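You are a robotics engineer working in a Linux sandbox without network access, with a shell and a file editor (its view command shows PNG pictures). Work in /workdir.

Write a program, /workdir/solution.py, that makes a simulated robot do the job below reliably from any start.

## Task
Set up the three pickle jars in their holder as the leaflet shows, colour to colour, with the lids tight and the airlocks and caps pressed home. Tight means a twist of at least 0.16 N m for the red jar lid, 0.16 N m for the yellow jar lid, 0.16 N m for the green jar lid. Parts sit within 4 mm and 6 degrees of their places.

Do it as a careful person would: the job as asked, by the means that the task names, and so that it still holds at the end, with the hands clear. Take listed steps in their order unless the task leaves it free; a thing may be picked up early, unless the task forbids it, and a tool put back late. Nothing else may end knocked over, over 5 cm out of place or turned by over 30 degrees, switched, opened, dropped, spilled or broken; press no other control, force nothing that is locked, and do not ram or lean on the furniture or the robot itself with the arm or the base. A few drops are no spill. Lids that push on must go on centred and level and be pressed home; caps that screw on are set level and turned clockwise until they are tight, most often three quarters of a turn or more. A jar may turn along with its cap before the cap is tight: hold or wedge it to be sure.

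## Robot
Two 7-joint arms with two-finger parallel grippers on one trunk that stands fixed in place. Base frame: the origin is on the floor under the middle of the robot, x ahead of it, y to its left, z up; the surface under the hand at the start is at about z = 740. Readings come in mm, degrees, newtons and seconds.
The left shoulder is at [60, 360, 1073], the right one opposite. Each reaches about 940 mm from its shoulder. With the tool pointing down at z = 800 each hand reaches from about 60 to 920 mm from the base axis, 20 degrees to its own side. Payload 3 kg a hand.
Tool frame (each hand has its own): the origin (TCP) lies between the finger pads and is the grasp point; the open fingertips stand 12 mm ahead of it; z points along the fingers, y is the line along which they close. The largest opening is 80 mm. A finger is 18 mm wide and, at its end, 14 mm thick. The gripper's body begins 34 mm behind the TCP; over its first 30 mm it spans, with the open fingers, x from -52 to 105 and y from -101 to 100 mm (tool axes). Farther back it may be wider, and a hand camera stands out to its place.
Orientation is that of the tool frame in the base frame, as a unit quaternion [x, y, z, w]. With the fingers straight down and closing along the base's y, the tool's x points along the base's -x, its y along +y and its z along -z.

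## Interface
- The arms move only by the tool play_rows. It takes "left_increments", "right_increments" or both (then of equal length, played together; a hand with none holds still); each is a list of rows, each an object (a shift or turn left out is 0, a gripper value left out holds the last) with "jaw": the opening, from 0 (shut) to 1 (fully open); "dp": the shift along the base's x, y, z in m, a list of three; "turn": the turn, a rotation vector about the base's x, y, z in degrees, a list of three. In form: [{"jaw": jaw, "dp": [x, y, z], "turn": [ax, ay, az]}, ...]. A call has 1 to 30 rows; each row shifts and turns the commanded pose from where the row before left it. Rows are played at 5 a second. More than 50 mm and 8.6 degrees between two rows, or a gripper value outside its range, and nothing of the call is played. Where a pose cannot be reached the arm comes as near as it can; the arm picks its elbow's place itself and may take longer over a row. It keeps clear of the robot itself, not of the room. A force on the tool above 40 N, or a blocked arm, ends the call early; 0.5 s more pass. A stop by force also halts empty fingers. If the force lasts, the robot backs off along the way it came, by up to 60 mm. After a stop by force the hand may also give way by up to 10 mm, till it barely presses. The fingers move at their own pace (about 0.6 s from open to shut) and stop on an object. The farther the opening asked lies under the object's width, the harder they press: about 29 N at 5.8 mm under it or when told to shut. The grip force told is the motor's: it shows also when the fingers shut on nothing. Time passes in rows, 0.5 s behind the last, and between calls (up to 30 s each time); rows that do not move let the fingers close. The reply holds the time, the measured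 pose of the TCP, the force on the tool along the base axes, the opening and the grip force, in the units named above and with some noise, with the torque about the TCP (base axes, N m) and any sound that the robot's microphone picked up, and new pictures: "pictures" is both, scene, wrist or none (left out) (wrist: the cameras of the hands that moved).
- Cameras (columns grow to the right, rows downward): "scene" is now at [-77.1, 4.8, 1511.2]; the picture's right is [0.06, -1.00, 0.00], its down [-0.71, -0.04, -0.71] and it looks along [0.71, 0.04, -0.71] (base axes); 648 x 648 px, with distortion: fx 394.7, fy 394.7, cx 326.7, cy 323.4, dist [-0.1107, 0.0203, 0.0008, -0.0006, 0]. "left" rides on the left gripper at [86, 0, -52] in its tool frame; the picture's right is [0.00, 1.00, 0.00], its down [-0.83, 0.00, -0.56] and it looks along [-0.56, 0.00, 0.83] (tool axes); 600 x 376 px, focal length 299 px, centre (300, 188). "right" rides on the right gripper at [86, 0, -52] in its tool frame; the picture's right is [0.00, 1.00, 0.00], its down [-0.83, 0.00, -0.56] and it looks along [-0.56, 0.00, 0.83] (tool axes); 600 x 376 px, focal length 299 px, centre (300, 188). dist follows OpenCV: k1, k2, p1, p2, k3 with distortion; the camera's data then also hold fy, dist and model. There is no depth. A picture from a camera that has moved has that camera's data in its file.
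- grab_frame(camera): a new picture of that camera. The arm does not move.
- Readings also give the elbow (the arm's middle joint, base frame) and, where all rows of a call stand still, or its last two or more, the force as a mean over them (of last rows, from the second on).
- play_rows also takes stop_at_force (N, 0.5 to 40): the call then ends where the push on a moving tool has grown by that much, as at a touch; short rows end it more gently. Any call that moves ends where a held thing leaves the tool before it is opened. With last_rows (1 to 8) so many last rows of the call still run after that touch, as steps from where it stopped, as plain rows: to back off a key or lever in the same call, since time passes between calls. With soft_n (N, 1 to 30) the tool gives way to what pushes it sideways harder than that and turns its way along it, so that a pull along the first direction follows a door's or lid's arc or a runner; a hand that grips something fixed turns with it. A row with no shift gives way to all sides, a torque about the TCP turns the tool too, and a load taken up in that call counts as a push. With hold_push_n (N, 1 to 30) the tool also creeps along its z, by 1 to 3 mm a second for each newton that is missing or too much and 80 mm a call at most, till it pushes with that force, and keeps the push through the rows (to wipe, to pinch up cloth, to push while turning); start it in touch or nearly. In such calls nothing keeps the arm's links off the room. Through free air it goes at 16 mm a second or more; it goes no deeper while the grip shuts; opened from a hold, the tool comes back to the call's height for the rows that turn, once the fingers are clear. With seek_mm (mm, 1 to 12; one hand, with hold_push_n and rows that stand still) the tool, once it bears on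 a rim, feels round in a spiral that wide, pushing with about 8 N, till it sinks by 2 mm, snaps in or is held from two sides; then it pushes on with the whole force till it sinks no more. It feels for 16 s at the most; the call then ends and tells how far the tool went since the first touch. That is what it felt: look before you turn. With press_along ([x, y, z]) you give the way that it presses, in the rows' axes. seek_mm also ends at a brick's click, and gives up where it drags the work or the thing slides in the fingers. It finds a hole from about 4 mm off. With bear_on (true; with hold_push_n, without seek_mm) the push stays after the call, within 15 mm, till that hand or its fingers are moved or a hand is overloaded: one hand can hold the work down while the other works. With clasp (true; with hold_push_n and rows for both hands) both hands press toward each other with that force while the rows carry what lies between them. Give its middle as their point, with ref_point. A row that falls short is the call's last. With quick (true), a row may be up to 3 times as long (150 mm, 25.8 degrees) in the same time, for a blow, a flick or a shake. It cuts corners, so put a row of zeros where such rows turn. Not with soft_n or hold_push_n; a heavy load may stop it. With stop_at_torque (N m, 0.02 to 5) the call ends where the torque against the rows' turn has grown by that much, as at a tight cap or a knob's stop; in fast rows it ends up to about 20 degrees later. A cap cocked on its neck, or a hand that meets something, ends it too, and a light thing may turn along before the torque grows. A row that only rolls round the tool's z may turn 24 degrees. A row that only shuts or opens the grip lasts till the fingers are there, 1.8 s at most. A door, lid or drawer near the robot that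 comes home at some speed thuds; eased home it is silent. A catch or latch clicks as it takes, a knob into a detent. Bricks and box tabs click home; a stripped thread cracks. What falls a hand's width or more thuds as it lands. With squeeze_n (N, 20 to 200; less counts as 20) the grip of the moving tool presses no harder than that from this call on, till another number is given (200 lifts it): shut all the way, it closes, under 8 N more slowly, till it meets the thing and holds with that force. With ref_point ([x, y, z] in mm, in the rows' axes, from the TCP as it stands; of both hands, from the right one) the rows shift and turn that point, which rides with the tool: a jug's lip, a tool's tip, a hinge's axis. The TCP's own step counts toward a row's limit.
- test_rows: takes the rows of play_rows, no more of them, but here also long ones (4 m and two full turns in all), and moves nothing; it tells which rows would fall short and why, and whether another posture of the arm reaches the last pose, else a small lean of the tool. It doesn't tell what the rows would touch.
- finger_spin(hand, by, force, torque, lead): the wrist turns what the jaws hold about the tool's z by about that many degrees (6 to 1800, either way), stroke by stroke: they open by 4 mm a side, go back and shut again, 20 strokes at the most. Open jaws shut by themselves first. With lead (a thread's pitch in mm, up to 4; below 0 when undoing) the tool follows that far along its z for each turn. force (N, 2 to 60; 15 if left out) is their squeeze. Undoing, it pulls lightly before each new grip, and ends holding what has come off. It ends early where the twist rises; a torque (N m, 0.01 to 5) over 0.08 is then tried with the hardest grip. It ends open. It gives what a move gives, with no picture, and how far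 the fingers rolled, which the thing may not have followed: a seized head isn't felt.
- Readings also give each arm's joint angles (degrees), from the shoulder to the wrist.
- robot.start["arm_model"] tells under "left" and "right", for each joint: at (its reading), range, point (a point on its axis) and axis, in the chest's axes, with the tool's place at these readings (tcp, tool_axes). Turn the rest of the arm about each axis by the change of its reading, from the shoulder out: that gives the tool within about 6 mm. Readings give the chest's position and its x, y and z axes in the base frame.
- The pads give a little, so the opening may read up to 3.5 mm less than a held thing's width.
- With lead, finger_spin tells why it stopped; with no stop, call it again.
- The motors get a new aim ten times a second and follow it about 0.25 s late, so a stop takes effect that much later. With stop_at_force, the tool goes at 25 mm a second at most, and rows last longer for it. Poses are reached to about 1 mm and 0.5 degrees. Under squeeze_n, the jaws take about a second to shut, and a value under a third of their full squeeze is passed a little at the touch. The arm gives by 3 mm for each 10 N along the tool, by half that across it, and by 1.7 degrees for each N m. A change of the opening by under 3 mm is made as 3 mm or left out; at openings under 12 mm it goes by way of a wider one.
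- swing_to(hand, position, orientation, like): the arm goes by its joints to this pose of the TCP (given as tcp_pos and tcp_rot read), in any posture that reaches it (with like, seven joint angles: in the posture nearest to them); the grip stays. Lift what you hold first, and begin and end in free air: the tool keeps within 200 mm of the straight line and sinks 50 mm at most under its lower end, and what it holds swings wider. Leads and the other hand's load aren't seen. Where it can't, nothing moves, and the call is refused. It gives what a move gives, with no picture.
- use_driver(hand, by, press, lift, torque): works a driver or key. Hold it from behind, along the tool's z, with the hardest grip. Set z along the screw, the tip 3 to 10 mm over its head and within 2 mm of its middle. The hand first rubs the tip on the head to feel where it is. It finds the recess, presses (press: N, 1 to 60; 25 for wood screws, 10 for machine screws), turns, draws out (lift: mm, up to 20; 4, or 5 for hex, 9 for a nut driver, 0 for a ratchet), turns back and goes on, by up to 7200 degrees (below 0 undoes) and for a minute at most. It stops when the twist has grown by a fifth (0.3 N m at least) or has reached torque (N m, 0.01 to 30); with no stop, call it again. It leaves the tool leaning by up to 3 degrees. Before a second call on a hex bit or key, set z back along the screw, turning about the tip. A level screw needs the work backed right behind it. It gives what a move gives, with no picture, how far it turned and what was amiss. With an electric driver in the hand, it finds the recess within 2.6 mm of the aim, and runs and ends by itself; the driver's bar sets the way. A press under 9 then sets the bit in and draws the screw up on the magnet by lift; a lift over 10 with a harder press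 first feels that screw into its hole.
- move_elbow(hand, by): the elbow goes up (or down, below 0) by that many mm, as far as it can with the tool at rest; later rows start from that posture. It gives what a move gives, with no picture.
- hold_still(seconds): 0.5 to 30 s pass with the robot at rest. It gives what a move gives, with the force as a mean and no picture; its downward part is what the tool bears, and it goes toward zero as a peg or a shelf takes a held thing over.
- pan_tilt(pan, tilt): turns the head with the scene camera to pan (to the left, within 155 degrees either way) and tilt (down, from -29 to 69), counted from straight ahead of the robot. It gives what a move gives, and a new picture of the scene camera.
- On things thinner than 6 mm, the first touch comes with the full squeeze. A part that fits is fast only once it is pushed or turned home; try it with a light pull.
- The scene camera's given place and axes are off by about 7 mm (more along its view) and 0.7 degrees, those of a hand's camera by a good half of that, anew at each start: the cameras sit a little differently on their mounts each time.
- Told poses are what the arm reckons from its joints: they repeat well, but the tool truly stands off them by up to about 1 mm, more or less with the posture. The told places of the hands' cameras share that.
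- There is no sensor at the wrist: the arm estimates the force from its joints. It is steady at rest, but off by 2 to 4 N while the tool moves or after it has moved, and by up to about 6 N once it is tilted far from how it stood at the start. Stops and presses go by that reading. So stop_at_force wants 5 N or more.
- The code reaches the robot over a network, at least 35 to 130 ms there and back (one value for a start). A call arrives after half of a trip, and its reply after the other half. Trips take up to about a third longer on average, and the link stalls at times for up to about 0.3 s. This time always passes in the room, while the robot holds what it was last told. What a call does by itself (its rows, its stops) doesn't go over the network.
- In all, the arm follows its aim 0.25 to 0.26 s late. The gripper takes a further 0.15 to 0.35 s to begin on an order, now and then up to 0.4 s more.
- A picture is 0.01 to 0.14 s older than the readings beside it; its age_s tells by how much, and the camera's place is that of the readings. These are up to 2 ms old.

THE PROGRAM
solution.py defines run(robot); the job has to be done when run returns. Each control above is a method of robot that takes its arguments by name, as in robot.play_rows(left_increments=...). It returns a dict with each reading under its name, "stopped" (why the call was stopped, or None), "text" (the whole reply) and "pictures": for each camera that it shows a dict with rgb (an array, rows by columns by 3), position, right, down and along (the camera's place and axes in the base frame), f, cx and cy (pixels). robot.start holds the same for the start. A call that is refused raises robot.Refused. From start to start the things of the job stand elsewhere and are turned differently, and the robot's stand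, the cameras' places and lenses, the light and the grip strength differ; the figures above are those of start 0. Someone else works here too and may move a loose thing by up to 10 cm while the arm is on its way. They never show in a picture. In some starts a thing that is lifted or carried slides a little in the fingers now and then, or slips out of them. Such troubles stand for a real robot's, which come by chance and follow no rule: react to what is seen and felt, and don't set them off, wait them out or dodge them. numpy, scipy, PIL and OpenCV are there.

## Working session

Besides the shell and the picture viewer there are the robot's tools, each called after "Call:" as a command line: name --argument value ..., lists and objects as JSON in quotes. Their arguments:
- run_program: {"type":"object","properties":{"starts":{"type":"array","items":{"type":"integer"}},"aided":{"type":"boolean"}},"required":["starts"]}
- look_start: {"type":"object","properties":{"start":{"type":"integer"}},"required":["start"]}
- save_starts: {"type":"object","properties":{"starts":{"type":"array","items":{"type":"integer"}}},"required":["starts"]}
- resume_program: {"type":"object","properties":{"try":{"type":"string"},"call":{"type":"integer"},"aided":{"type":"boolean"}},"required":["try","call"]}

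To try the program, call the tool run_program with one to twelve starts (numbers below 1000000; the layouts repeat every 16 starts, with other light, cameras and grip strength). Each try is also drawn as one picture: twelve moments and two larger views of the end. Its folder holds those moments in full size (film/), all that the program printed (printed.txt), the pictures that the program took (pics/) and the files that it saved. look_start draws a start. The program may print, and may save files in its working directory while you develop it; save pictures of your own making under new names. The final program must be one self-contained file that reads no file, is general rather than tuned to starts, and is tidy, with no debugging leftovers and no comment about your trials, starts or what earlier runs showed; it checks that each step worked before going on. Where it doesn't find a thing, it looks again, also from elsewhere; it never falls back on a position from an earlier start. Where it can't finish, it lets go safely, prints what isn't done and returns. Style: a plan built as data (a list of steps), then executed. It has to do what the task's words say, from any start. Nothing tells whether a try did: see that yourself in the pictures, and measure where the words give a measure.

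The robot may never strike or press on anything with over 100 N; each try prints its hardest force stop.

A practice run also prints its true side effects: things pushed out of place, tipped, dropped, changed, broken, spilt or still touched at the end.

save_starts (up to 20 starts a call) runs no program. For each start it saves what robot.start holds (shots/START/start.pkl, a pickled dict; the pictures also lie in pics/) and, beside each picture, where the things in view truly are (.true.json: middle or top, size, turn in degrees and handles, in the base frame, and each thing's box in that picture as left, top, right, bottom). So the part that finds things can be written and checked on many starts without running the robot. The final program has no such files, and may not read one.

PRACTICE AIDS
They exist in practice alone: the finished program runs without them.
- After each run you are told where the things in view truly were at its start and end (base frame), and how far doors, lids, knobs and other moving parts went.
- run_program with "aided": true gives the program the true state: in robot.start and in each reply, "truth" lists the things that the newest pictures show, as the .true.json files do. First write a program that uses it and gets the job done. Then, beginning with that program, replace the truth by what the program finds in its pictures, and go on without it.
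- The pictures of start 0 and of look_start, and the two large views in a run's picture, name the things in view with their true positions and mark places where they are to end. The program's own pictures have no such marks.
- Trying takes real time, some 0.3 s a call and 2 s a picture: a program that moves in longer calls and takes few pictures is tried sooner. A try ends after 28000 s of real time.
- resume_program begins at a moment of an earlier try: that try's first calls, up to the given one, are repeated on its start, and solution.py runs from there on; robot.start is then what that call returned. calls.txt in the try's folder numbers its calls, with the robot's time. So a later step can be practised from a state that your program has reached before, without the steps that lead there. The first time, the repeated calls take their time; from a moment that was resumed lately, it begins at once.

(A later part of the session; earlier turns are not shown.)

```bash
cd /workdir && cat dev/src/20_vision.py
```

```text
# ---------------------------------------------------------------- seeing

def log_colours(rgb):
    """Red over green, blue over green and brightness, as logarithms."""
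    level = np.log(cv2.GaussianBlur(rgb.astype(np.float32), (0, 0), 0.7) + 6)
    return np.dstack([level[..., 0] - level[..., 1], level[..., 2] - level[..., 1], level[..., 1]])


# How much a pixel has each tint, from its log colours relative to the table's.
TINTS = {
    "red": lambda r, b, v: ramp(r + 0.6 * b, 0.3, 0.55) * ramp(b, -0.3, -0.1),
    "yellow": lambda r, b, v: ramp(-b, 0.22, 0.5) * ramp(v, -1.3, -1.0) * ramp(-abs(r), -0.4, -0.28),
    "green": lambda r, b, v: ramp(-r - 0.5 * b, 0.3, 0.6),
    "red print": lambda r, b, v: ramp(r, 0.4, 0.7) * ramp(b, -0.15, 0.05),
    "yellow print": lambda r, b, v: ramp(-b, 0.3, 0.7) * ramp(v, -1.2, -0.9) * ramp(-abs(r), -0.4, -0.25),
    "green print": lambda r, b, v: ramp(-r - 0.1 * b, 0.4, 0.72),
    "black": lambda r, b, v: ramp(-v, 0.6, 1.0) * ramp(-abs(r + 0.23), -0.6, -0.3) * ramp(b, -0.4, 0.0),
    "glass": lambda r, b, v: (ramp(-r - 0.13 * v, 0.06, 0.16) * ramp(-r - 0.65 * b, -0.01, 0.05)
                              * ramp(b, -0.02, 0.06) * ramp(v, -0.9, -0.6)),
    "grey": lambda r, b, v: (ramp(b - 0.5 * r - 0.25 * v, 0.08, 0.24) * ramp(-abs(r + 0.17), -0.28, -0.18)
                             * ramp(v, -0.9, -0.6)),
    "oak": lambda r, b, v: ramp(r - 0.25 * v, 0.09, 0.19) * ramp(-v, 0.1, 0.3) * ramp(-r, -0.45, -0.3),
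    "pale": lambda r, b, v: ramp(0.4 * b - r, 0.06, 0.11) * ramp(-b, -0.24, -0.18) * ramp(v, -0.2, 0.0),
    "paper": lambda r, b, v: ramp(b, 0.14, 0.24) * ramp(r, -0.25, -0.2) * ramp(v, -0.2, 0.0),
}


class Eye:
    """A hand's camera: how it truly sits against its told place, and how it sees the table."""

    def __init__(self):
        self.mount = np.eye(4)
        self.table = np.zeros(3, np.float32)


class View:
    """One picture, with the hand that took it and the things that may hide others in it."""

    def __init__(self, picture, eye, tool, opening, things=()):
        self.eye, self.tool, self.opening, self.things = eye, tool, opening, things
        self.rgb = picture["rgb"]
        axes = np.array([picture["right"], picture["down"], picture["along"]]).T
        self.told = pose_of(picture["position"], Rotation.from_matrix(axes).as_matrix())
        self.focal, self.centre = picture["f"], np.array([picture["cx"], picture["cy"]])
        self.maps = {}

    @property
    def camera(self):
        return self.told @ self.eye.mount

    def local(self, points):
        camera = self.camera
        return (points - camera[:3, 3]) @ camera[:3, :3]

    def project(self, points):
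        local = self.local(points)
        return self.focal * local[..., :2] / np.maximum(local[..., 2:], 1.0) + self.centre

    def onto(self, pixel, z):
        """Where the ray through a pixel comes down to the height z (None if it doesn't)."""
        camera = self.camera
        ray = camera[:3, :3] @ np.r_[(pixel - self.centre) / self.focal, 1.0]
        reach = (z - camera[2, 3]) / ray[2]
        return camera[:3, 3] + ray * reach if reach > 0 else None

    def map(self, tint):
        if tint not in self.maps:
            colours = cv2.split(log_colours(self.rgb) - self.eye.table)
            self.maps[tint] = (255 * TINTS[tint](*colours)).astype(np.uint8)
        return self.maps[tint]

    def free(self):
        """The pixels that the fingers and the picture's border leave free."""
        if "free" not in self.maps:
            mask = np.zeros(self.rgb.shape[:2], np.uint8)
            mask[4:-4, 4:-4] = 1
            for box in finger_boxes(self.opening):
                pixels = self.project(apply(self.tool, corners(*box)))
                cv2.fillConvexPoly(mask, cv2.convexHull(pixels.astype(np.int32)), 0)
            self.maps["free"] = cv2.erode(mask, np.ones((5, 5), np.uint8))
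        return self.maps["free"]

    def lookup(self, image, pixels):
        columns, rows = np.moveaxis(np.rint(pixels).astype(int), -1, 0)
        return image[np.clip(rows, 0, image.shape[0] - 1), np.clip(columns, 0, image.shape[1] - 1)]

    def shows(self, points):
        return (self.lookup(self.free(), self.project(points)) > 0) & (self.local(points)[..., 2] > 25)

    def unhidden(self, points, thing):
        """Which of a thing's points no other thing stands in front of."""
        pixels, keep = self.project(points), self.shows(points)
        others = [other for other in self.things if may_hide(other, thing)]
        if not others or not keep.any():
            return keep
        ray, farthest = thing.middle - self.camera[:3, 3], self.local(points)[:, 2].max() + 10
        beside = np.cross([other.middle - thing.middle for other in others], ray / np.linalg.norm(ray))
        for other, distance in zip(others, np.linalg.norm(beside, axis=1)):
            if distance < other.shape.radius + thing.shape.radius:
                solid = other.points
                depths = self.local(solid)[:, 2]
                before = (solid[:, 2] > points[:, 2].mean() + 2) & (depths > 20) & (depths < farthest)
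                if before.sum() > 2:
                    keep &= outside(pixels, hull_of(solid[before], self), 2.0)
        return keep

    def blobs(self, tint):
        """The middle and the area of each patch of a tint."""
        mask = cv2.morphologyEx((self.map(tint) > 127).astype(np.uint8), cv2.MORPH_CLOSE, np.ones((3, 3)))
        outlines, _ = cv2.findContours(mask, cv2.RETR_EXTERNAL, cv2.CHAIN_APPROX_SIMPLE)
        moments = [cv2.moments(cv2.convexHull(outline)) for outline in outlines]
        return [(np.array([m["m10"], m["m01"]]) / m["m00"], m["m00"]) for m in moments if m["m00"] >= 20]


def may_hide(other, thing):
    """Whether one thing can be in front of another; a weight shows through its jar."""
    if thing.kind == "filled holder" and (other.placed or other.kind == "holder"):
        return False
    return other.pose is not None and other.key != thing.key and (other.kind, thing.kind) != ("jar", "weight")


def faces(patch, pose, view):
    """Whether a patch can show: clear plastic has its tint only against the table."""
    if patch.tint == "grey":
        return pose[2, 3] < TABLE + 100
    if patch.facing is None:
        return True
    to_camera = view.camera[:3, 3] - apply(pose, patch.points.mean(0))
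    return (pose[:3, :3] @ patch.facing) @ to_camera > patch.least_slant * np.linalg.norm(to_camera)


def hull_of(points, view):
    """The corners of a convex piece's outline (as points and pixels) and its sides' normals."""
    pixels = view.project(points)
    order = cv2.convexHull(pixels.astype(np.float32), returnPoints=False)[:, 0]
    sides = np.roll(pixels[order], -1, 0) - pixels[order]
    lengths = np.linalg.norm(sides, axis=1) + 1e-9
    return points[order], pixels[order], np.c_[sides[:, 1], -sides[:, 0]] / lengths[:, None], lengths


def outside(pixels, hull, margin):
    _, outline, outward, _ = hull
    return (pixels @ outward.T - (outline * outward).sum(1)).max(1) > margin


def glinting(thing, points, view):
    """Which points lie on a glossy top face that is seen so flat that it loses its colour."""
    to_camera, axis = view.camera[:3, 3] - points, thing.pose[:3, 2]
    slant = to_camera @ axis / np.linalg.norm(to_camera, axis=1)
    return ((points - thing.pose[:3, 3]) @ axis > thing.shape.disc - 1.5) & (slant > 0) & (slant < 0.42)


def expected_edges(thing, view):
    """Where a thing's edges should show: a list of (tint, points, outward normals in the picture)."""
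    if view.local(thing.middle)[2] < 40:
        return []
    hulls = [(patch, hull_of(apply(thing.pose, patch.points), view))
             for patch in thing.shape.patches if faces(patch, thing.pose, view)]
    edges = []
    for patch, (tips, _, normals, lengths) in hulls:
        ends = np.cumsum(lengths)
        along = np.arange(1.0, ends[-1], np.clip(ends[-1] / 120, 2.0, 8.0))
        side = np.searchsorted(ends, along)
        share = (1 - (ends[side] - along) / lengths[side])[:, None]
        points = tips[side] * (1 - share) + np.roll(tips, -1, 0)[side] * share
        pixels, keep = view.project(points), view.unhidden(points, thing)
        if patch.tint == "{}" and thing.shape.disc:
            keep &= ~glinting(thing, points, view)
        for other, hull in hulls:
            if other is not patch and other.layer >= patch.layer:
                keep &= outside(pixels, hull, 1.2)
        edges.append((thing.tint(patch), points[keep], normals[side][keep]))
    for rim in thing.shape.rims if view.local(thing.middle)[2] < 125 else ():
        points = apply(thing.pose, rings((rim.radius, rim.height), count=72))
        radial = (points - points.mean(0)) / rim.radius
        to_camera = view.camera[:3, 3] - points
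        keep = (radial * to_camera).sum(1) > 0.4 * np.linalg.norm(to_camera, axis=1)
        keep &= view.unhidden(points, thing)
        pixels = view.project(points)
        normals = (np.roll(pixels, -1, 0) - np.roll(pixels, 1, 0))[:, ::-1] * [1, -1]
        outward = view.project(points - rim.side * thing.pose[:3, 2]) - pixels
        normals *= (np.sign((normals * outward).sum(1)) / (np.linalg.norm(normals, axis=1) + 1e-9))[:, None]
        edges.append((thing.tint(rim), points[keep], normals[keep]))
    return [edge for edge in edges if len(edge[1]) > 2]


def edge_offsets(view, tint, pixels, normals, reach):
    """How far along each normal the tint ends, to a fraction of a pixel (NaN where it doesn't)."""
    steps = np.arange(-reach - 3, reach + 3.1, 0.5)
    grid = (pixels[:, None] + steps[:, None] * normals[:, None]).astype(np.float32)
    share, colour = (cv2.remap(image, grid, None, cv2.INTER_LINEAR, borderMode=cv2.BORDER_REPLICATE)
                     .astype(float) for image in (view.map(tint), view.rgb))
    inner = np.arange(6, len(steps) - 6)
    drop = sum(share[:, inner - k] - share[:, inner + k] for k in (2, 3, 4)) / (3 * 255)
    best = np.argmax(drop - 0.15 * abs(steps[inner]) / reach, 1)
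    each = np.arange(len(pixels))
    window = colour[each[:, None], inner[best][:, None] + np.arange(-4, 5)]
    contrast = window[:, 0] - window[:, -1]
    filled = ((window - window[:, -1:]) * contrast[:, None]).sum(2) / ((contrast ** 2).sum(1)[:, None] + 1e-6)
    offsets = steps[inner[best]] + (np.clip(filled, -0.2, 1.2).sum(1) - 4.5) / 2
    return np.where(drop[each, best] > 0.3, offsets, np.nan)


def edge_errors(thing, view, reach):
    """For each edge point: the point, pixels gained per mm that it moves, and pixels it is off."""
    edges = expected_edges(thing, view)
    if not edges:
        return np.zeros((0, 3)), np.zeros((0, 3)), np.zeros(0)
    errors = np.concatenate([edge_offsets(view, tint, view.project(points), normals, reach)
                             for tint, points, normals in edges])
    points, normals = (np.concatenate([edge[k] for edge in edges]) for k in (1, 2))
    local = view.local(points)
    slopes = np.c_[normals, -(normals * local[:, :2]).sum(1) / local[:, 2]] * view.focal / local[:, 2:]
    return points, slopes @ view.camera[:3, :3].T, errors


def weighted_edges(thing, view, reach):
    """The edge points that were found, weighted so that stray ones count little."""
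    points, slopes, errors = edge_errors(thing, view, reach)
    found = ~np.isnan(errors)
    weights = 0.5 / np.sqrt(1 + (errors[found] / max(0.7, reach / 2.5)) ** 2)
    return points[found], slopes[found] * weights[:, None], errors[found] * weights


def patch_shares(thing, view):
    """For each patch: its tint, how many edge points it should show, and the share found in place."""
    return [(tint, len(points), np.mean(abs(edge_offsets(view, tint, view.project(points), normals, 2)) < 1.2))
            for tint, points, normals in expected_edges(thing, view)]


def pooled(shares):
    count = sum(number for _, number, _ in shares)
    return sum(number * share for _, number, share in shares) / max(count, 1), count


def agreement(thing, view):
    """The share of a thing's edge points that lie on an edge of its tint, and how many there are."""
    return pooled(patch_shares(thing, view))


def in_sight(thing, view):
    return agreement(thing, view)[1] >= 20


def matches(thing, view, least=0.42):
    """Whether a thing shows at its pose. In its jar a weight has no clear edges, only its tint."""
    if thing.kind == "weight" and thing.placed:
        return tint_share(thing, thing.pose[None], view)[0] > 0.85
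    return in_sight(thing, view) and agreement(thing, view)[0] > least


def motion_rows(points, slopes, about):
    """How the edge errors change with a shift (mm) and a turn (degrees) in the axes of a pose."""
    levers = np.radians(np.cross(points - about[:3, 3], slopes))
    return np.c_[slopes @ about[:3, :3], levers @ about[:3, :3]]


def small_move(change):
    return pose_of(change[:3], Rotation.from_rotvec(change[3:], degrees=True).as_matrix())


# How freely a fit may shift (x, y, z) and turn (about x, y, z) a thing.
ON_TABLE = (30, 30, 0.01, 0.01, 0.01, 20)
IN_FINGERS = (6, 1.5, 6, 0.5, 8, 4)
SEATED = (0.5, 0.5, 0.5, 0.01, 0.01, 0.01)
IN_STACK = (3, 3, 1, 0.01, 0.01, 1)
FROM_CLOSE = (3, 3, 1, 0.01, 0.01, 4)
UP_THE_NECK = (1, 1, 5, 0.01, 0.01, 0.01)
WIDE_REACHES = (16, 11, 7, 4, 3, 2)


def best_move(things, views, freedom, about, reaches=(8, 5, 3, 2, 2)):
    """The move of the things as one body that lays their edges on those of the pictures."""
    stiffness = 1 / np.array(freedom, float) ** 2
    change, move = np.zeros(6), np.eye(4)
    for reach in reaches:
        normal, pull = np.diag(stiffness), -stiffness * change
        for thing, view in product(things, views):
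            points, slopes, errors = weighted_edges(thing.at(move @ thing.pose), view, reach)
            rows = motion_rows(points, slopes, shifted(about, about[:3, :3] @ change[:3]))
            normal, pull = normal + rows.T @ rows, pull + rows.T @ errors
        change = change + np.linalg.solve(normal, pull)
        move = about @ small_move(change) @ inverse(about)
    return move


def fitted(thing, views, freedom=ON_TABLE, reaches=(8, 5, 3, 2, 2), about=None):
    """The thing, moved onto its edges; a round one is not turned about its own axis."""
    about = pose_of(thing.middle) if about is None else about
    pose = best_move([thing], views, freedom, about, reaches) @ thing.pose
    if thing.shape.round:
        twist = rotation_vector(thing.pose[:3, :3].T @ pose[:3, :3])[2]
        pose = pose @ pose_of(rotation=turned(-twist))
    return thing.at(pose)


def in_fingers(thing, view):
    """A held thing as it sits in the fingers, in which it may have slid or swung."""
    def fit(x=0, z=0, swing=0):
        move = view.tool @ pose_of((x, 0, z), turned(0, swing)) @ inverse(view.tool)
        return fitted(thing.at(move @ thing.pose), [view], freedom, WIDE_REACHES, view.tool)

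    level = thing.kind == "weight"
    freedom = IN_FINGERS[:3] + (0.01,) * 3 if level else IN_FINGERS
    found = fit()
    if matches(found, view, 0.7):
        return found
    other = max((fit(x, z, swing) for x, z in ((0, 0), (-7, 0), (7, 0), (0, 7))
                 for swing in ((0,) if level else (0, -15, 15, -30, 30))), key=lambda one: evidence(one, [view]))
    return other if evidence(other, [view]) > evidence(found, [view]) + 0.1 else found


def calibrate(things, views):
    """Fit the mounts of the cameras and the places of the things to all pictures at once."""
    eyes = list({id(view.eye): view.eye for view in views}.values())
    freedom = np.array([5, 5, 5, 0.6, 0.6, 0.6] * len(eyes) + list(ON_TABLE) * len(things), float)
    for reach in (9, 7, 5, 4, 3, 2, 2, 2):
        normal, pull = np.diag(1 / freedom ** 2), np.zeros(len(freedom))
        for (k, thing), view in product(enumerate(things), views):
            points, slopes, errors = weighted_edges(thing, view, reach)
            rows = np.c_[-motion_rows(points, slopes, view.camera),
                         motion_rows(points, slopes, pose_of(thing.middle))]
            slots = np.r_[np.arange(6) + 6 * eyes.index(view.eye), np.arange(6) + 6 * (len(eyes) + k)]
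            normal[np.ix_(slots, slots)] += rows.T @ rows
            pull[slots] += rows.T @ errors
        change = np.linalg.solve(normal, pull).reshape(-1, 6)
        for eye, step in zip(eyes, change):
            eye.mount = eye.mount @ small_move(step)
        for thing, step in zip(things, change[len(eyes):]):
            about = pose_of(thing.middle)
            thing.pose = about @ small_move(step) @ inverse(about) @ thing.pose
    for view in views:
        view.maps.pop("free", None)


def tint_share(thing, poses, view):
    """For each pose, how much of the thing's patches shows their tints."""
    total, count = np.zeros(len(poses)), np.zeros(len(poses))
    for patch in thing.shape.patches:
        middle = patch.points.mean(0)
        some = patch.points[::max(1, len(patch.points) // 12)]
        probes = np.concatenate([middle + (some - middle) * part for part in (0.55, 0.8)])
        points = apply(poses, probes)
        seen = view.shows(points)
        if patch.facing is not None:
            to_camera = view.camera[:3, 3] - points
            slant = ((poses[:, :3, :3] @ patch.facing)[:, None] * to_camera).sum(2)
            seen &= slant > patch.least_slant * np.linalg.norm(to_camera, axis=2)
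        total += (view.lookup(view.map(thing.tint(patch)), view.project(points)) * seen).mean(1) / 255
        count += seen.mean(1)
    return total / np.maximum(count, 0.6)


def guesses(thing, view, rests, supports):
    """Rough poses of a thing: one for each blob that could be a patch of it."""
    shape = thing.shape
    for anchor, rest, support in product(shape.anchors, rests, supports):
        patch = shape.patches[anchor]
        yaws = [0] if shape.round and rest % 180 == 0 else range(0, 360, 6)
        rolls = [0] if shape.round or rest == 0 else range(0, 360, 90)
        poses = np.array([shape.resting(np.zeros(2), turned(yaw, rest) @ turned(roll), support)
                          for yaw, roll in product(yaws, rolls)])
        middles = poses[:, :3, :3] @ patch.points.mean(0) + poses[:, :3, 3]
        for pixel, area in view.blobs(thing.tint(patch)):
            spots = [view.onto(pixel, z) for z in middles[:, 2]]
            if any(spot is None for spot in spots) or not in_work_area(spots[0]):
                continue
            moved = poses.copy()
            moved[:, :3, 3] += np.array(spots) - middles
            shares = tint_share(thing, moved, view)
            pose = moved[np.argmax(shares)]
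            whole = cv2.contourArea(hull_of(apply(pose, patch.points), view)[1].astype(np.float32))
            if shares.max() > 0.45 and 0.4 < area / (whole + 1e-6) < 3.5:
                yield thing.at(pose)


def in_work_area(point):
    return all(low < value < high for value, (low, high) in zip(point, WORK_AREA))


def evidence(thing, views):
    """How well pictures bear out a thing's pose: each counts by how much of it it should show."""
    shares = [agreement(thing, view) for view in views]
    return sum(max(share - 0.45, -0.1) * min(count / 30, 1.0) for share, count in shares)


def candidates(thing, views, rests=None, supports=(TABLE,)):
    """Where a thing may be, as (evidence, thing at that pose), the best first."""
    found = []
    for view in views:
        for guess in guesses(thing, view, rests or thing.shape.rests[:1], supports):
            guess = fitted(guess, [view], reaches=(6, 4, 3, 2))
            known = any(weight > 0.5 and alike(guess, other) for weight, other in found)
            if known or agreement(guess, view)[0] < 0.55:
                continue
            near = [other for other in views if other.shows(guess.middle)] or [view]
            guess = fitted(guess, near, reaches=(6, 5, 4, 3, 2, 2))
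            found.append((evidence(guess, near), guess))
    return sorted(found, key=lambda pair: -pair[0])


def alike(a, b):
    """Whether two poses of a thing are the same as far as its symmetry lets one tell."""
    turn = {"jar": 90, "rack": 180}.get(a.kind, 360)
    twist = (heading(a.pose[:3, 1]) - heading(b.pose[:3, 1]) + turn / 2) % turn - turn / 2
    return (np.linalg.norm(a.middle - b.middle) < 6 and a.pose[:3, 2] @ b.pose[:3, 2] > 0.99
            and (a.shape.round or abs(twist) < 8))


def find_leaflet(views):
    """The leaflet is too large to show as one blob, so its lower edge is searched for."""
    leaflet = Thing("leaflet")
    poses = np.array([pose_of((x, y, TABLE), turned(yaw)) for x, y, yaw in
                      product(range(700, 1080, 12), range(-300, 400, 14), range(-24, 25, 6))])
    paper = np.r_[corners((0,), range(-185, 186, 37), (14,)),
                  corners((0,), (-198, 198), (40, 80, 120))] @ LEAFLET_FACE.T
    beside = np.r_[corners((-14,), range(-185, 186, 37), (0,)),
                   corners((0,), (-226, 226), (15, 40, 80)) @ LEAFLET_FACE.T]
    signs = np.r_[np.ones(len(paper)), -np.ones(len(beside))]
    points = apply(poses, np.r_[paper, beside])
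    scores = sum((view.lookup(view.map("paper"), view.project(points)) * view.shows(points)) @ signs
                 for view in views) / 255
    if scores.max() < len(paper):
        return None
    return fitted(leaflet.at(poses[np.argmax(scores)]), views, reaches=(10, 8, 6, 4, 3, 2)).pose
```

```bash
cd /workdir && cat dev/src/30_reach.py dev/src/40_hand.py
```

```text
# ---------------------------------------------------------------- reach and room

class Arm:
    """An arm's chain of joints, to tell beforehand how it would take a pose."""

    LONGEST = 719.4                # from the shoulder to the wrist
    WRIST = (88.0, 207.0)          # from the wrist to the TCP: across the tool and along it

    def __init__(self, start, hand):
        model, chest = start["arm_model"][hand], np.array(start["chest axes"], float)
        self.at = np.radians(model["at"])
        self.low, self.high = np.radians(model["range"]).T
        self.points = np.array(model["point"]) @ chest + start["chest position"]
        self.axes = np.array(model["axis"]) @ chest
        self.axes /= np.linalg.norm(self.axes, axis=1)[:, None]
        self.crosses = np.array([np.cross(np.eye(3), axis) for axis in self.axes])
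        self.tool = pose_of(np.array(model["tcp"]) @ chest + start["chest position"],
                            Rotation.from_matrix((np.array(model["tool_axes"]) @ chest).T).as_matrix())
        self.shoulder = self.points[0]

    def chain(self, angles):
        """For rows of joint angles: the tool's poses, and the joints' points and axes."""
        turn, shift = np.tile(np.eye(3), (len(angles), 1, 1)), np.zeros((len(angles), 3))
        points, axes = [], []
        for point, axis, cross, by in zip(self.points, self.axes, self.crosses, (angles - self.at).T):
            points.append(turn @ point + shift)
            axes.append(turn @ axis)
            by = by[:, None, None]
            turn = turn @ (np.eye(3) + np.sin(by) * cross + (1 - np.cos(by)) * (cross @ cross))
            shift = points[-1] - turn @ point
        poses = np.tile(np.eye(4), (len(angles), 1, 1))
        poses[:, :3, :3], poses[:, :3, 3] = turn, shift
        return poses @ self.tool, np.stack(points, 1), np.stack(axes, 1)

    def solve(self, poses, steps=40):
        """Joint angles with the elbow up for these poses, and by how many mm each is missed."""
        angles = np.tile(np.radians([0.0, 20, 0, 90, 0, 60, 0]), (len(poses), 1))
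        away = poses[:, :3, 3] - self.shoulder
        angles[:, 0] = np.sign(self.axes[0, 2]) * np.arctan2(away[:, 1], away[:, 0])
        tools, _, axes = self.chain(angles)
        roll = np.swapaxes(tools[:, :3, :3], 1, 2) @ poses[:, :3, :3]
        angles[:, 6] = (np.arctan2(roll[:, 1, 0] - roll[:, 0, 1], roll[:, 0, 0] + roll[:, 1, 1])
                        * np.sign((axes[:, 6] * tools[:, :3, 2]).sum(1)))
        low, high = self.low.copy(), self.high.copy()
        low[3], low[6], high[6] = np.radians(28), -np.inf, np.inf
        for step in range(steps):
            tools, points, axes = self.chain(angles)
            turns = Rotation.from_matrix(poses[:, :3, :3] @ np.swapaxes(tools[:, :3, :3], 1, 2))
            errors = np.c_[(poses - tools)[:, :3, 3] / 300, turns.as_rotvec()]
            effects = np.concatenate([np.cross(axes, tools[:, None, :3, 3] - points) / 300, axes], 2)
            jacobians = np.swapaxes(effects, 1, 2)
            inward = np.maximum(low + 0.35 - angles, 0) - np.maximum(angles - high + 0.35, 0)
            wish = 0.6 * inward * [1, 1, 1, 0, 1, 1, 0] - angles * [0, 0, 0.15, 0, 0.02, 0, 0]
            wish = wish[..., None] * (step < steps - 8)
            change = (wish + effects @ np.linalg.solve(jacobians @ effects + 2e-4 * np.eye(6),
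                                                       errors[..., None] - jacobians @ wish))[..., 0]
            change *= 0.3 / np.maximum(abs(change).max(1, keepdims=True), 0.3)
            angles = np.clip(angles + change, low, high)
        middle = (self.low[6] + self.high[6]) / 2
        angles[:, 6] = middle + np.radians(wrapped(np.degrees(angles[:, 6] - middle)))
        return angles, 300 * np.linalg.norm(errors, axis=1)

    def leeway(self, angles):
        """How many degrees the joints are from their nearest limit."""
        return np.degrees(np.minimum(angles - self.low, self.high - angles).min(-1))

    def stretch(self, poses):
        """The least distance from the shoulder to the wrist that these poses need."""
        axis = poses[..., :3, 2]
        flange = poses[..., :3, 3] - self.WRIST[1] * axis - self.shoulder
        across = np.linalg.norm(np.cross(flange, axis), axis=-1)
        return np.hypot(across - self.WRIST[0], (flange * axis).sum(-1))

    def drawn_in(self, pose, stretch=705.0):
        """The pose, brought nearer to the shoulder as far as it takes to reach it."""
        inward = (self.shoulder - pose[:3, 3]) * [1, 1, 0]
        poses = shifted(pose, np.linspace(0, 0.5, 150)[:, None] * inward)
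        return poses[np.argmax(self.stretch(poses) <= stretch)]

    def limbs(self, angles):
        """The middles of balls that hold the wrist and the forearm, which bulges inward."""
        _, points, axes = self.chain(angles)
        wrist, flange = points[:, 4], points[:, 6]
        back = axes[:, 4] * np.sign(self.axes[4] @ (self.points[3] - self.points[4]))
        inward = axes[:, 5] * -np.sign(self.axes[5, 1] * self.shoulder[1])
        places = [*product(range(0, 360, 50), [0]), *product(range(0, 200, 50), [60])]
        return np.stack([flange] + [wrist + a * back + b * inward for a, b in places], 1)


LIMB_RADIUS = 52
BODY_POINTS = np.concatenate([shell(*box, 12 if box[2][1] > -100 else 20) for box in HAND_BODY])


def finger_points(opening):
    return np.concatenate([shell(*box, 9) for box in finger_boxes(opening)])


class Room:
    """A map of how high the things reach: what clears it can also come and go straight down."""

    CELL = 2.0
    CORNER = np.array([100.0, -800.0])
    SIZE = (580, 830)

    def __init__(self, things):
        heights = np.zeros(self.SIZE, np.float32)
        for thing in things:
            if thing.pose is not None:
                points = thing.points
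                np.maximum.at(heights, self.cells(points), points[:, 2])
        self.maps = {None: cv2.morphologyEx(heights, cv2.MORPH_CLOSE, np.ones((7, 7)))}

    def cells(self, points):
        index = np.rint((points[..., :2] - self.CORNER) / self.CELL).astype(int)
        return tuple(np.clip(index[..., k], 0, self.SIZE[k] - 1) for k in (0, 1))

    def heights(self, margin):
        """The map with every thing grown by the margin."""
        if margin not in self.maps:
            cells = round(margin / self.CELL)
            square = round(0.41 * cells)
            grown = cv2.dilate(self.maps[None], np.ones((2 * square + 1,) * 2))
            grown = cv2.dilate(grown, cv2.getStructuringElement(cv2.MORPH_CROSS, (3, 3)),
                               iterations=cells - square)
            self.maps[margin] = np.maximum(grown + margin, TABLE + 1)
        return self.maps[margin]

    def clear(self, points, margin):
        """Whether each set of points stays off the table, and off the things by the margin."""
        return (points[..., 2] >= self.heights(margin)[self.cells(points)]).all(-1)

    def tightness(self, points, radius=0):
        """A cost for each set of points that grows as it nears a thing; infinite at a touch."""
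        return sum(np.where(self.clear(points, radius + margin), 0.0, cost)
                   for margin, cost in ((2, np.inf), (6, 3.0), (14, 1.0)))


# ---------------------------------------------------------------- a hand

class Trouble(Exception):
    """Something did not go as meant; the step has to be taken up anew."""


ROW = (48.0, 8.3)                  # the longest row: mm, degrees
GENTLE_ROW = (24.0, 7.0)
HIGH = 1100.0                      # a height of the TCP that is above everything
OVER_JARS = TABLE + 130            # an empty hand travels above this, as things may have been moved


def between(a, b, share):
    turn = rotation_vector(b[:3, :3] @ a[:3, :3].T) * share
    return pose_of(a[:3, 3] + (b - a)[:3, 3] * share,
                   Rotation.from_rotvec(turn, degrees=True).as_matrix() @ a[:3, :3])


def line(a, b, row):
    """The poses from a (left out) to b, no more than a row apart."""
    count = max(1, int(np.ceil(max(np.divide(apart(a, b), row)) - 1e-6)))
    return [between(a, b, k / count) for k in range(1, count + 1)]


def rows_through(start, poses):
    return [{"dp": ((b - a)[:3, 3] / 1000).tolist(), "turn": rotation_vector(b[:3, :3] @ a[:3, :3].T).tolist()}
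            for a, b in zip([start, *poses], poses)]


class Hand:
    """One arm with its gripper and its camera."""

    def __init__(self, robot, name):
        self.robot, self.name = robot, name
        self.side = 1 if name == "left" else -1
        self.arm, self.eye = Arm(robot.start, name), Eye()
        self.readings = robot.start
        self.parking = pose_of((350, 500 * self.side, HIGH), pointing())
        self.held, self.hold, self.grasp = None, None, None            # what it holds, and how
        self.sounds = ""           # what was heard since the hand last took a thing
        self.aim = self.pose       # where it last set out for
        self.misses = []           # the aims that turned out badly

    @property
    def pose(self):
        return pose_of(self.readings[f"{self.name}_tcp_pos"],
                       Rotation.from_quat(self.readings[f"{self.name}_tcp_rot"]).as_matrix())

    @property
    def width(self):
        return self.readings[f"{self.name}_width"]

    @property
    def angles(self):
        return np.radians(self.readings[f"{self.name}_joint angles"])

    @property
    def parked(self):
        return apart(self.pose, self.parking)[0] < 20

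    @property
    def row(self):
        return GENTLE_ROW if self.held else ROW

    def miss(self, why):
        """The trouble to raise when the present aim turns out badly; later plans shun that aim."""
        self.misses.append(self.aim)
        return Trouble(why)

    def call(self, control, **arguments):
        """Run a control; returns why it stopped early, if it did."""
        try:
            self.readings = getattr(self.robot, control)(**arguments)
        except self.robot.Refused as refusal:
            raise self.miss(f"{control} was refused: {refusal}") from refusal
        self.sounds += " ".join(text for text in self.readings["text"].splitlines() if text.startswith("heard"))
        stopped = self.readings["stopped"]
        if self.held:
            self.held.pose = self.pose @ self.grasp
            if self.width < 4 or "left the tool" in (stopped or ""):
                thing, self.held = self.held, None
                thing.lose()
                raise Trouble(f"the {thing.name} slipped out of the fingers")
        return stopped

    def carry(self, thing, hold):
        """Note that a thing is in the fingers, where its pose says."""
        self.held, self.grasp = thing, inverse(self.pose) @ thing.pose
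        self.hold = replace(hold, tool=inverse(self.grasp))

    @property
    def bulk(self):
        """Points all over the hand and its load; what was gripped askew may have swung square."""
        points = [BODY_POINTS, finger_points(self.width)]
        if self.held:
            load = apply(self.grasp, self.held.shape.solid)
            points.append(load)
            if self.hold.skew:
                about = np.cross(self.grasp[:3, 2], self.grasp[:3, 2] * [1, 0, 1])
                points += [load @ spin(about, share * abs(self.hold.skew)).T for share in (0.5, 1)]
        return np.concatenate(points)

    def play(self, rows, **options):
        return self.call("play_rows", **{f"{self.name}_increments": rows}, **options)

    def look(self, things):
        picture = self.robot.grab_frame(camera=self.name)["pictures"][self.name]
        things = [replace(thing) if thing is self.held else thing for thing in things]
        return View(picture, self.eye, self.pose, self.width, things)

    def open(self, opening):
        self.held = None
        if abs(self.width - opening) > 2:
            self.play([{"jaw": min(opening / 80, 1.0)}])

    def shut(self):
        """Close the fingers; tells whether nothing stopped the call."""
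        return not self.play([{"jaw": 0.0}], squeeze_n=200)

    def follow(self, poses, **options):
        """Go through the poses as far as the arm gets; tells whether that is to their end."""
        while poses:
            poses = [pose for a, b in zip([self.pose, *poses], poses) for pose in line(a, b, self.row)]
            part, poses = poses[:30], poses[30:]
            stopped = self.play(rows_through(self.pose, part), **options)
            if stopped and "stop_at_force" not in options:
                raise self.miss(stopped)
            if stopped or apart(self.pose, part[-1])[0] > 8:
                return False
        return True

    def go(self, poses):
        if not self.follow(poses):
            raise self.miss(f"the {self.name} arm fell short of its aim")

    def glide(self, pose):
        distance, angle = apart(self.pose, pose)
        if distance > 0.5 or angle > 0.3:
            self.go([pose])

    def feel(self, pose, force, step=5.0):
        """Go slowly to a pose; tells whether the push grew by that force on the way."""
        return not self.follow(line(self.pose, pose, (step, 2.0)), stop_at_force=force)

    def push(self, force):
        """Push straight down with a force; tells whether something bore it."""
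        return self.feel(shifted(self.pose, -UP * 29), force, 1)

    def column(self, pose, top):
        """Poses from one straight up to a height, drawn in only where the arm runs out of reach."""
        heights = np.linspace(pose[2, 3], top, int(abs(top - pose[2, 3]) // self.row[0]) + 2)
        limit = max(712.0, self.arm.stretch(pose) + 4)
        return [pose] + [self.arm.drawn_in(at_height(pose, z), min(limit, 718.5)) for z in heights[1:]]

    def rise(self, by):
        self.follow(self.column(self.pose, self.pose[2, 3] + by)[1:])

    def reaches(self, poses):
        """Ask the robot whether its arm can go through these poses."""
        poses = poses[::-int(np.ceil(len(poses) / 30))][::-1]
        try:
            reply = self.robot.test_rows(**{f"{self.name}_increments": rows_through(self.pose, poses)})
        except self.robot.Refused:
            return False
        return not any("fall short" in key for key in reply)

    def swing(self, pose):
        angles = self.arm.solve(pose[None])[0][0]
        stopped = self.call("swing_to", hand=self.name, position=pose[:3, 3].tolist(),
                            orientation=Rotation.from_matrix(pose[:3, :3]).as_quat().tolist(),
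                            like=np.degrees(angles).tolist())
        if stopped:
            raise self.miss(stopped)

    def traverse(self, goal, height):
        """Level poses from over the hand to over the goal, turning the way that the wrist allows."""
        start = self.pose
        angles = np.linspace(self.angles, self.arm.solve(goal[None])[0][0], 16)
        across = self.arm.chain(angles)[0][:, :3, 1]
        yaw = wrapped(np.diff([heading(y) for y in (start[:3, 1], *across, goal[:3, 1])])).sum()
        first = at_height(start, height)
        last = at_height(pose_of(goal[:3, 3], turned(-yaw) @ goal[:3, :3]), height)
        distance, tilt = apart(first, last)
        shares = np.linspace(0, 1, int(max(distance / self.row[0], (abs(yaw) + tilt) / self.row[1])) + 2)
        poses = [between(first, last, share) for share in shares]
        limit = max(705.0, *(self.arm.stretch(end) + 1 for end in (start, goal)))
        return [self.arm.drawn_in(pose_of(pose[:3, 3], turned(yaw * share) @ pose[:3, :3]), limit)
                for pose, share in zip(poses, shares)]

    def travel(self, goal, room):
        """Go to a pose by the lowest way that clears the room."""
        start, points, self.aim = self.pose, self.bulk, goal
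        distance, angle = apart(start, goal)
        if distance < 15 and angle < 6:
            return self.glide(goal)
        floor = TABLE if self.held or np.linalg.norm((goal - start)[:2, 3]) < 40 and angle < 20 else OVER_JARS
        lowest = max(start[2, 3], goal[2, 3])
        for height in (*np.arange(lowest, max(lowest, HIGH) + 60, 20), *np.arange(lowest - 40, start[2, 3], -40)):
            level = self.traverse(goal, height)
            dense = np.array([level[0]] + [pose for a, b in zip(level, level[1:]) for pose in line(a, b, (16, 6))])
            legs = np.array(line(start, level[0], (12, 6)) + line(goal, level[-1], (12, 6)))
            swept = apply(dense, points)
            if (swept[..., 2].min() > floor and room.clear(swept, 18).all()
                    and room.clear(apply(legs, points), 2).all()
                    and room.clear(self.arm.limbs(self.arm.solve(dense)[0]), LIMB_RADIUS + 2).all()
                    and self.reaches(level + [goal])):
                self.glide(level[0])
                self.go(level[1:])
                return self.glide(goal)
        self.vault(goal)

    def vault(self, goal):
        """Go to a pose by a swing of the joints, high over the things."""
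        if self.pose[2, 3] < HIGH - 10:
            self.rise(HIGH - self.pose[2, 3])
        if self.pose[2, 3] < HIGH - 30:
            raise self.miss(f"the {self.name} arm does not get high enough to swing")
        descent = self.column(goal, max(goal[2, 3], HIGH))[::-1]
        self.swing(self.arm.drawn_in(descent[0], 690))
        self.go(descent)
```

```bash
cd /workdir && cat dev/src/50_planner.py
```

```text
# ---------------------------------------------------------------- choosing grips and ways

AZIMUTHS = np.arange(0, 360, 15)
AROUND = np.array([pose_of(rotation=turned(a)) for a in AZIMUTHS])
HOVER = 60.0                       # how high over a grip the hand stops to look
PLAY = 18.0                        # how much wider than a thing the fingers open for it
EASY = 3.0                         # the cost up to which a pose of the tool counts as easy
DETOUR = 3.0                       # the cost of putting a thing down on its way


@dataclass
class Hold:
    """A way to hold a thing, which can be turned about the thing's axis."""
    grip: Grip
    tool: np.ndarray               # the tool's pose in the thing's frame
    opening: float
    cost: float
    skew: float = 0.0              # how far the fingers stand from square to the thing

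    @property
    def slant(self):
        return 180 - lean(self.tool)

    def suits(self, pose):
        return self.grip.leans[0] <= lean(pose) <= self.grip.leans[1]


@dataclass
class Move:
    """Taking a thing with a hand and putting it into its seat (spot None) or down at a spot."""
    cost: float
    hand: Hand = None
    hold: Hold = None
    spot: np.ndarray = None


def cheapest(moves):
    return min(moves, key=lambda move: move.cost, default=Move(np.inf))


def square_holds(shape, sides=(0,), plays=(PLAY,)):
    """Holds straight across a thing; the fingertips stop short of the far end of each grip."""
    holds = []
    for grip, slant, side, play in product(shape.grips, range(-175, 181, 5), sides, plays):
        for back in grip.backs if abs(slant) <= grip.slant else ():
            rotation = pointing(side, slant)
            overhang = 1.5 + abs(rotation[2]) @ [9, 0, 12]
            height = grip.low + overhang if abs(slant) <= 90 else grip.high - overhang
            holds.append(Hold(grip, pose_of(UP * height - back * rotation[:, 2], rotation),
                              grip.width + play, grip.cost + 0.4 * (back - grip.backs[0]) + 0.12 * (PLAY - play)
                              + 0.045 * max(slant, 0) * (slant < 70)))
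    return holds


def skewed_holds(shape):
    """Holds aslant over a lying airlock, for where there is no room for the hand across it."""
    heights = np.linspace(0, shape.height, 91)
    radii = np.interp(heights, *np.transpose(AIRLOCK_PROFILE)[::-1])
    outline = np.concatenate([np.c_[0 * radii, share * radii, heights] for share in np.linspace(-1, 1, 17)])
    holds = []
    for middle, way, skew, side in product((49, 57, 65, 73), (-90, 90), range(-70, 71, 5), (0, 5, 10)):
        along, across = ((outline - UP * middle) @ (pointing(0, way) @ turned(skew))[:, :2]).T
        for tilt, back in product(range(-40, 41, 10), (0, 3, 6)):
            cosine, sine = np.cos(np.radians(tilt)), abs(np.sin(np.radians(tilt)))
            between_pads = across[abs(along) < 9 / cosine + 2]
            span, offset = np.ptp(between_pads), (between_pads.min() + between_pads.max()) / 2
            if skew and span < 75 and abs(offset) < 12 and back + 9 * sine < 9 * cosine:
                rotation = pointing(side, way) @ turned(skew, tilt)
                holds.append(Hold(shape.grips[0], pose_of(UP * middle + rotation @ (0, offset, -back), rotation),
                                  min(5 * np.ceil(span / 5) + 10, 80),
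                                  0.5 + 0.035 * abs(skew) + 0.3 * back + 0.05 * abs(middle - 61), skew))
    return holds


def face_holds(shape):
    """Holds by the two faces of a flat thing that stands on its edge."""
    grip = Grip(shape.disc, 0, shape.disc, final=False, leans=(50, 130))
    holds = []
    for way, skew, tilt in product((-90, 90), range(-45, 46, 15), range(-40, 41, 10)):
        rotation = pointing(0, way) @ turned(90 + skew, tilt)
        span = (shape.disc + 2 * shape.girth * abs(np.sin(np.radians(skew))) * 0.6) / np.cos(np.radians(skew))
        place = UP * shape.disc / 2 - (shape.girth - 7) * rotation[:, 2]
        holds.append(Hold(grip, pose_of(place, rotation), min(5 * np.ceil(span / 5) + 25, 80),
                          1.5 + 0.04 * abs(skew) + 0.02 * abs(tilt)))
    return holds


@cache
def holds_of(kind, thorough=False):
    shape = SHAPES[kind]
    if not thorough:
        return square_holds(shape)
    odd = skewed_holds(shape) if kind == "airlock" else face_holds(shape) if shape.disc else []
    return square_holds(shape, (0, 5, 10), (PLAY, 10)) + odd


class Planner:
    """Weighs the ways to move one thing among the others."""

    def __init__(self, hands, things, thing, hosts, home):
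        self.hands, self.thing, self.holder, self.home = hands, thing, hosts[0], home
        self.others = [other for other in things if other.key != thing.key]
        self.around = Room([other for other in self.others if other.key not in {host.key for host in hosts[1:]}
                            or not other.placed])

    def costs(self, hand, tools, openings, room, lift):
        """How awkward each pose of the tool is (infinite: impossible), and the joint angles for it."""
        arm = hand.arm
        tilt = np.degrees(np.arccos(np.clip(-tools[:, 2, 2], -1, 1)))
        stretch = np.maximum(arm.stretch(tools), arm.stretch(shifted(tools, UP * lift)))
        tips = tools[:, 2, 3] - 9 * abs(tools[:, 2, 0]) - (openings / 2 + 14) * abs(tools[:, 2, 1]) + 12 * tools[:, 2, 2]
        costs = (tilt / 40) ** 2 + 3 * ramp(stretch, 690, 718) ** 2
        costs += 3 * ramp(-hand.side * (tools[:, 1, 3] - arm.WRIST[1] * tools[:, 1, 2]), 120, 300)
        for miss in hand.misses:
            costs += 4 * ((np.linalg.norm((tools - miss)[:, :3, 3], axis=1) < 90)
                          & ((tools * miss)[:, :3, :3].sum((1, 2)) > 1 + 2 * np.cos(np.radians(25))))
        costs[(tilt > 67) | (stretch > 718) | (tips < TABLE + 1)] = np.inf
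        for opening in np.unique(openings):
            some = np.flatnonzero(np.isfinite(costs) & (openings == opening))
            costs[some] += self.around.tightness(apply(tools[some], finger_points(opening)))
        some = np.flatnonzero(np.isfinite(costs))
        for part in np.array_split(some, len(some) // 400 + 1):
            costs[part] += room.tightness(apply(tools[part], BODY_POINTS))
        some = np.flatnonzero(np.isfinite(costs))
        angles = np.zeros((len(tools), 7))
        if len(some):
            angles[some], missed = arm.solve(tools[some])
            leeway = arm.leeway(angles[some])
            costs[some] += np.where((missed > 1.5) | (leeway < 5), np.inf, 3 * ramp(-leeway, -20, -5))
            costs[some] += room.tightness(arm.limbs(angles[some]), LIMB_RADIUS)
        return costs, angles

    def table(self, hand, holds, pose, lift=HOVER, blind=6.0):
        """The cost and the joint angles of each hold, from each side, with the thing at a pose.

        A jar is told by its labels, so a hold from which the camera sees none costs extra.
        """
        tools = (pose @ AROUND @ np.array([hold.tool for hold in holds])[:, None]).reshape(-1, 4, 4)
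        openings = np.repeat([hold.opening for hold in holds], len(AROUND))
        costs, angles = self.costs(hand, tools, openings, Room(self.others + [self.thing.at(pose)]), lift)
        if self.thing.kind == "jar":
            sight = apply(inverse(pose), apply(shifted(tools, UP * lift), CAMERA[None])[:, 0]) - 58 * UP
            costs += blind * ramp((29 - abs(sight[:, :2]).max(1)) / np.linalg.norm(sight, axis=1), -0.34, -0.22)
        return costs.reshape(len(holds), -1), angles.reshape(len(holds), -1, 7)

    def seating(self, hand, holds):
        """The same for the thing in its seat, where the camera should face the holder's marks."""
        costs, angles = self.table(hand, holds, self.home, self.thing.shape.seat.depth + 25, blind=40.0)
        cameras = (self.home @ AROUND @ np.array([hold.tool for hold in holds])[:, None])[..., :3, 0]
        along, across = np.moveaxis(cameras @ self.holder.pose[:3, :2], -1, 0)
        return costs + 0.8 * abs(along) + 0.2 * (1 + across), angles

    def pairing(self, hand, holds, take, put, spot=None):
        """The best hold and sides for a take and a put, both given as tables."""
        (take_costs, take_angles), (put_costs, put_angles) = take, put
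        totals = (take_costs[:, :, None] + put_costs[:, None] + np.array([hold.cost for hold in holds])[:, None, None]
                  + 0.25 * abs(take_angles[:, :, None, 6] - put_angles[:, None, :, 6])
                  + 0.1 * abs(take_angles[:, :, None, 6] - hand.angles[6]))
        if not self.thing.shape.round and spot is None:
            totals[:, (AZIMUTHS[:, None] - AZIMUTHS) % 90 > 0] = np.inf
        best, taken, put = np.unravel_index(np.argmin(totals), totals.shape)
        return Move(totals.min(), hand, replace(holds[best], tool=AROUND[taken] @ holds[best].tool),
                    None if spot is None else spot @ AROUND[put] @ AROUND[taken].T)

    @cached_property
    def seatings(self):
        """For each hand: the holds with which it can seat the thing, and their table."""
        holds = [hold for hold in holds_of(self.thing.kind)
                 if hold.grip.final and hold.slant < self.thing.shape.seat.slant + 1]
        return self.usable(holds, lambda hand: self.seating(hand, holds), len(holds))

    @cached_property
    def takes(self):
        """For each hand: the best holds with which it can take the thing, and their table."""
        for thorough in (False, True):
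            holds = [hold for hold in holds_of(self.thing.kind, thorough) if hold.suits(self.thing.pose)]
            takes = self.usable(holds, lambda hand: self.table(hand, holds, self.thing.pose), 150)
            if self.least(takes) < EASY:
                break
        return takes

    def usable(self, holds, table, most):
        usable = []
        for hand in self.hands:
            costs, angles = table(hand)
            totals = costs.min(1) + [hold.cost for hold in holds]
            best = np.argsort(totals)[:min(most, np.isfinite(totals).sum())]
            if len(best):
                usable.append((hand, [holds[k] for k in best], (costs[best], angles[best])))
        return usable

    @staticmethod
    def least(takes):
        return min((costs[0].min() + holds[0].cost for _, holds, (costs, _) in takes), default=np.inf)

    @property
    def difficulty(self):
        """The cost of taking the thing at all."""
        return self.least(self.takes)

    def straight(self, start):
        """The best move from a pose straight into the seat."""
        return cheapest(self.pairing(hand, holds, self.table(hand, holds, start), put)
                        for hand, holds, put in self.seatings if holds[0].suits(start))

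    def relay(self, spot):
        """The best move from where the thing lies to a pose on the table."""
        return cheapest(self.pairing(hand, holds, take, self.table(hand, holds, spot), spot)
                        for hand, holds, take in self.takes)

    def spots(self):
        """Free places on the table in easy reach, those on the thing's way first."""
        grid = corners(range(380, 720, 20), range(-460, 461, 20), (TABLE + 1,))
        crowding = Room(self.others).tightness(grid[:, None], 30 + 0.7 * self.thing.shape.radius)
        way = sum(np.linalg.norm(grid[:, :2] - end[:2], axis=1) for end in (self.thing.middle, self.home[:3, 3]))
        costs = crowding + way / 150 + np.linalg.norm(grid[:, :2] - (480, 0), axis=1) / 200
        costs += 4 * ramp(-np.linalg.norm(self.holder.points[:, None, :2] - grid[:, :2], axis=2).min(0), -130, -60)
        chosen = []
        for k in np.argsort(costs)[:np.isfinite(costs).sum()]:
            if all(np.linalg.norm(grid[k, :2] - other) > 90 for other in chosen):
                chosen.append(grid[k, :2])
        return chosen[:10]

    def detour(self, later=None):
        """The best move to a spot from where the thing can be seated, as things will stand later."""
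        shape, best = self.thing.shape, Move(np.inf)
        if not self.takes:
            return best
        rest = shape.rests[0]
        for xy in self.spots():
            for yaw in range(0, 360, 45) if rest else (heading(self.holder.pose[:3, 0]),):
                spot = shape.resting(xy, turned(yaw, rest))
                onward = (later or self).straight(spot).cost + DETOUR
                if onward + self.difficulty < best.cost:
                    move = self.relay(spot)
                    best = cheapest([best, replace(move, cost=move.cost + onward)])
            if best.cost < self.difficulty + DETOUR + 6:
                break
        return best

    def overturn(self):
        """The best move that stands an overturned thing on its edge, halfway to upright."""
        for xy in self.spots():
            move = cheapest(self.relay(self.thing.shape.resting(xy, turned(yaw, 90))) for yaw in range(0, 360, 45))
            if np.isfinite(move.cost):
                return move
        return Move(np.inf)

    def choose(self):
        """The best next move on the thing's way to its seat."""
        best = self.straight(self.thing.pose)
        if best.cost > 7:
            best = cheapest([best, self.detour()])
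        return self.overturn() if np.isinf(best.cost) and lean(self.thing.pose) > 100 else best

    def put_away(self, hand, hold):
        """The best move that puts the thing down as it is held."""
        moves = []
        for (later, rest), xy in product(enumerate(self.thing.shape.rests), self.spots()[:4]):
            for yaw in range(0, 360, 45) if rest % 180 else (0,):
                spot = self.thing.shape.resting(xy, turned(yaw, rest))
                costs = self.table(hand, [hold], shifted(spot, UP * 4))[0][0]
                moves.append(Move(costs.min() + DETOUR * later, hand, hold, spot @ AROUND[np.argmin(costs)]))
        return cheapest(moves)

    def side(self, hand, hold):
        """The best way for a hand to come to the seat with a hold; the spot is the turn in the seat."""
        costs, angles = self.seating(hand, [hold])
        costs = costs[0] + 0.25 * abs(angles[0, :, 6] - hand.angles[6]) + 0.5 * hand.parked
        if not self.thing.shape.round:
            costs[AZIMUTHS % 90 > 0] = np.inf
        return Move(costs.min(), hand, hold, AROUND[np.argmin(costs)])
```

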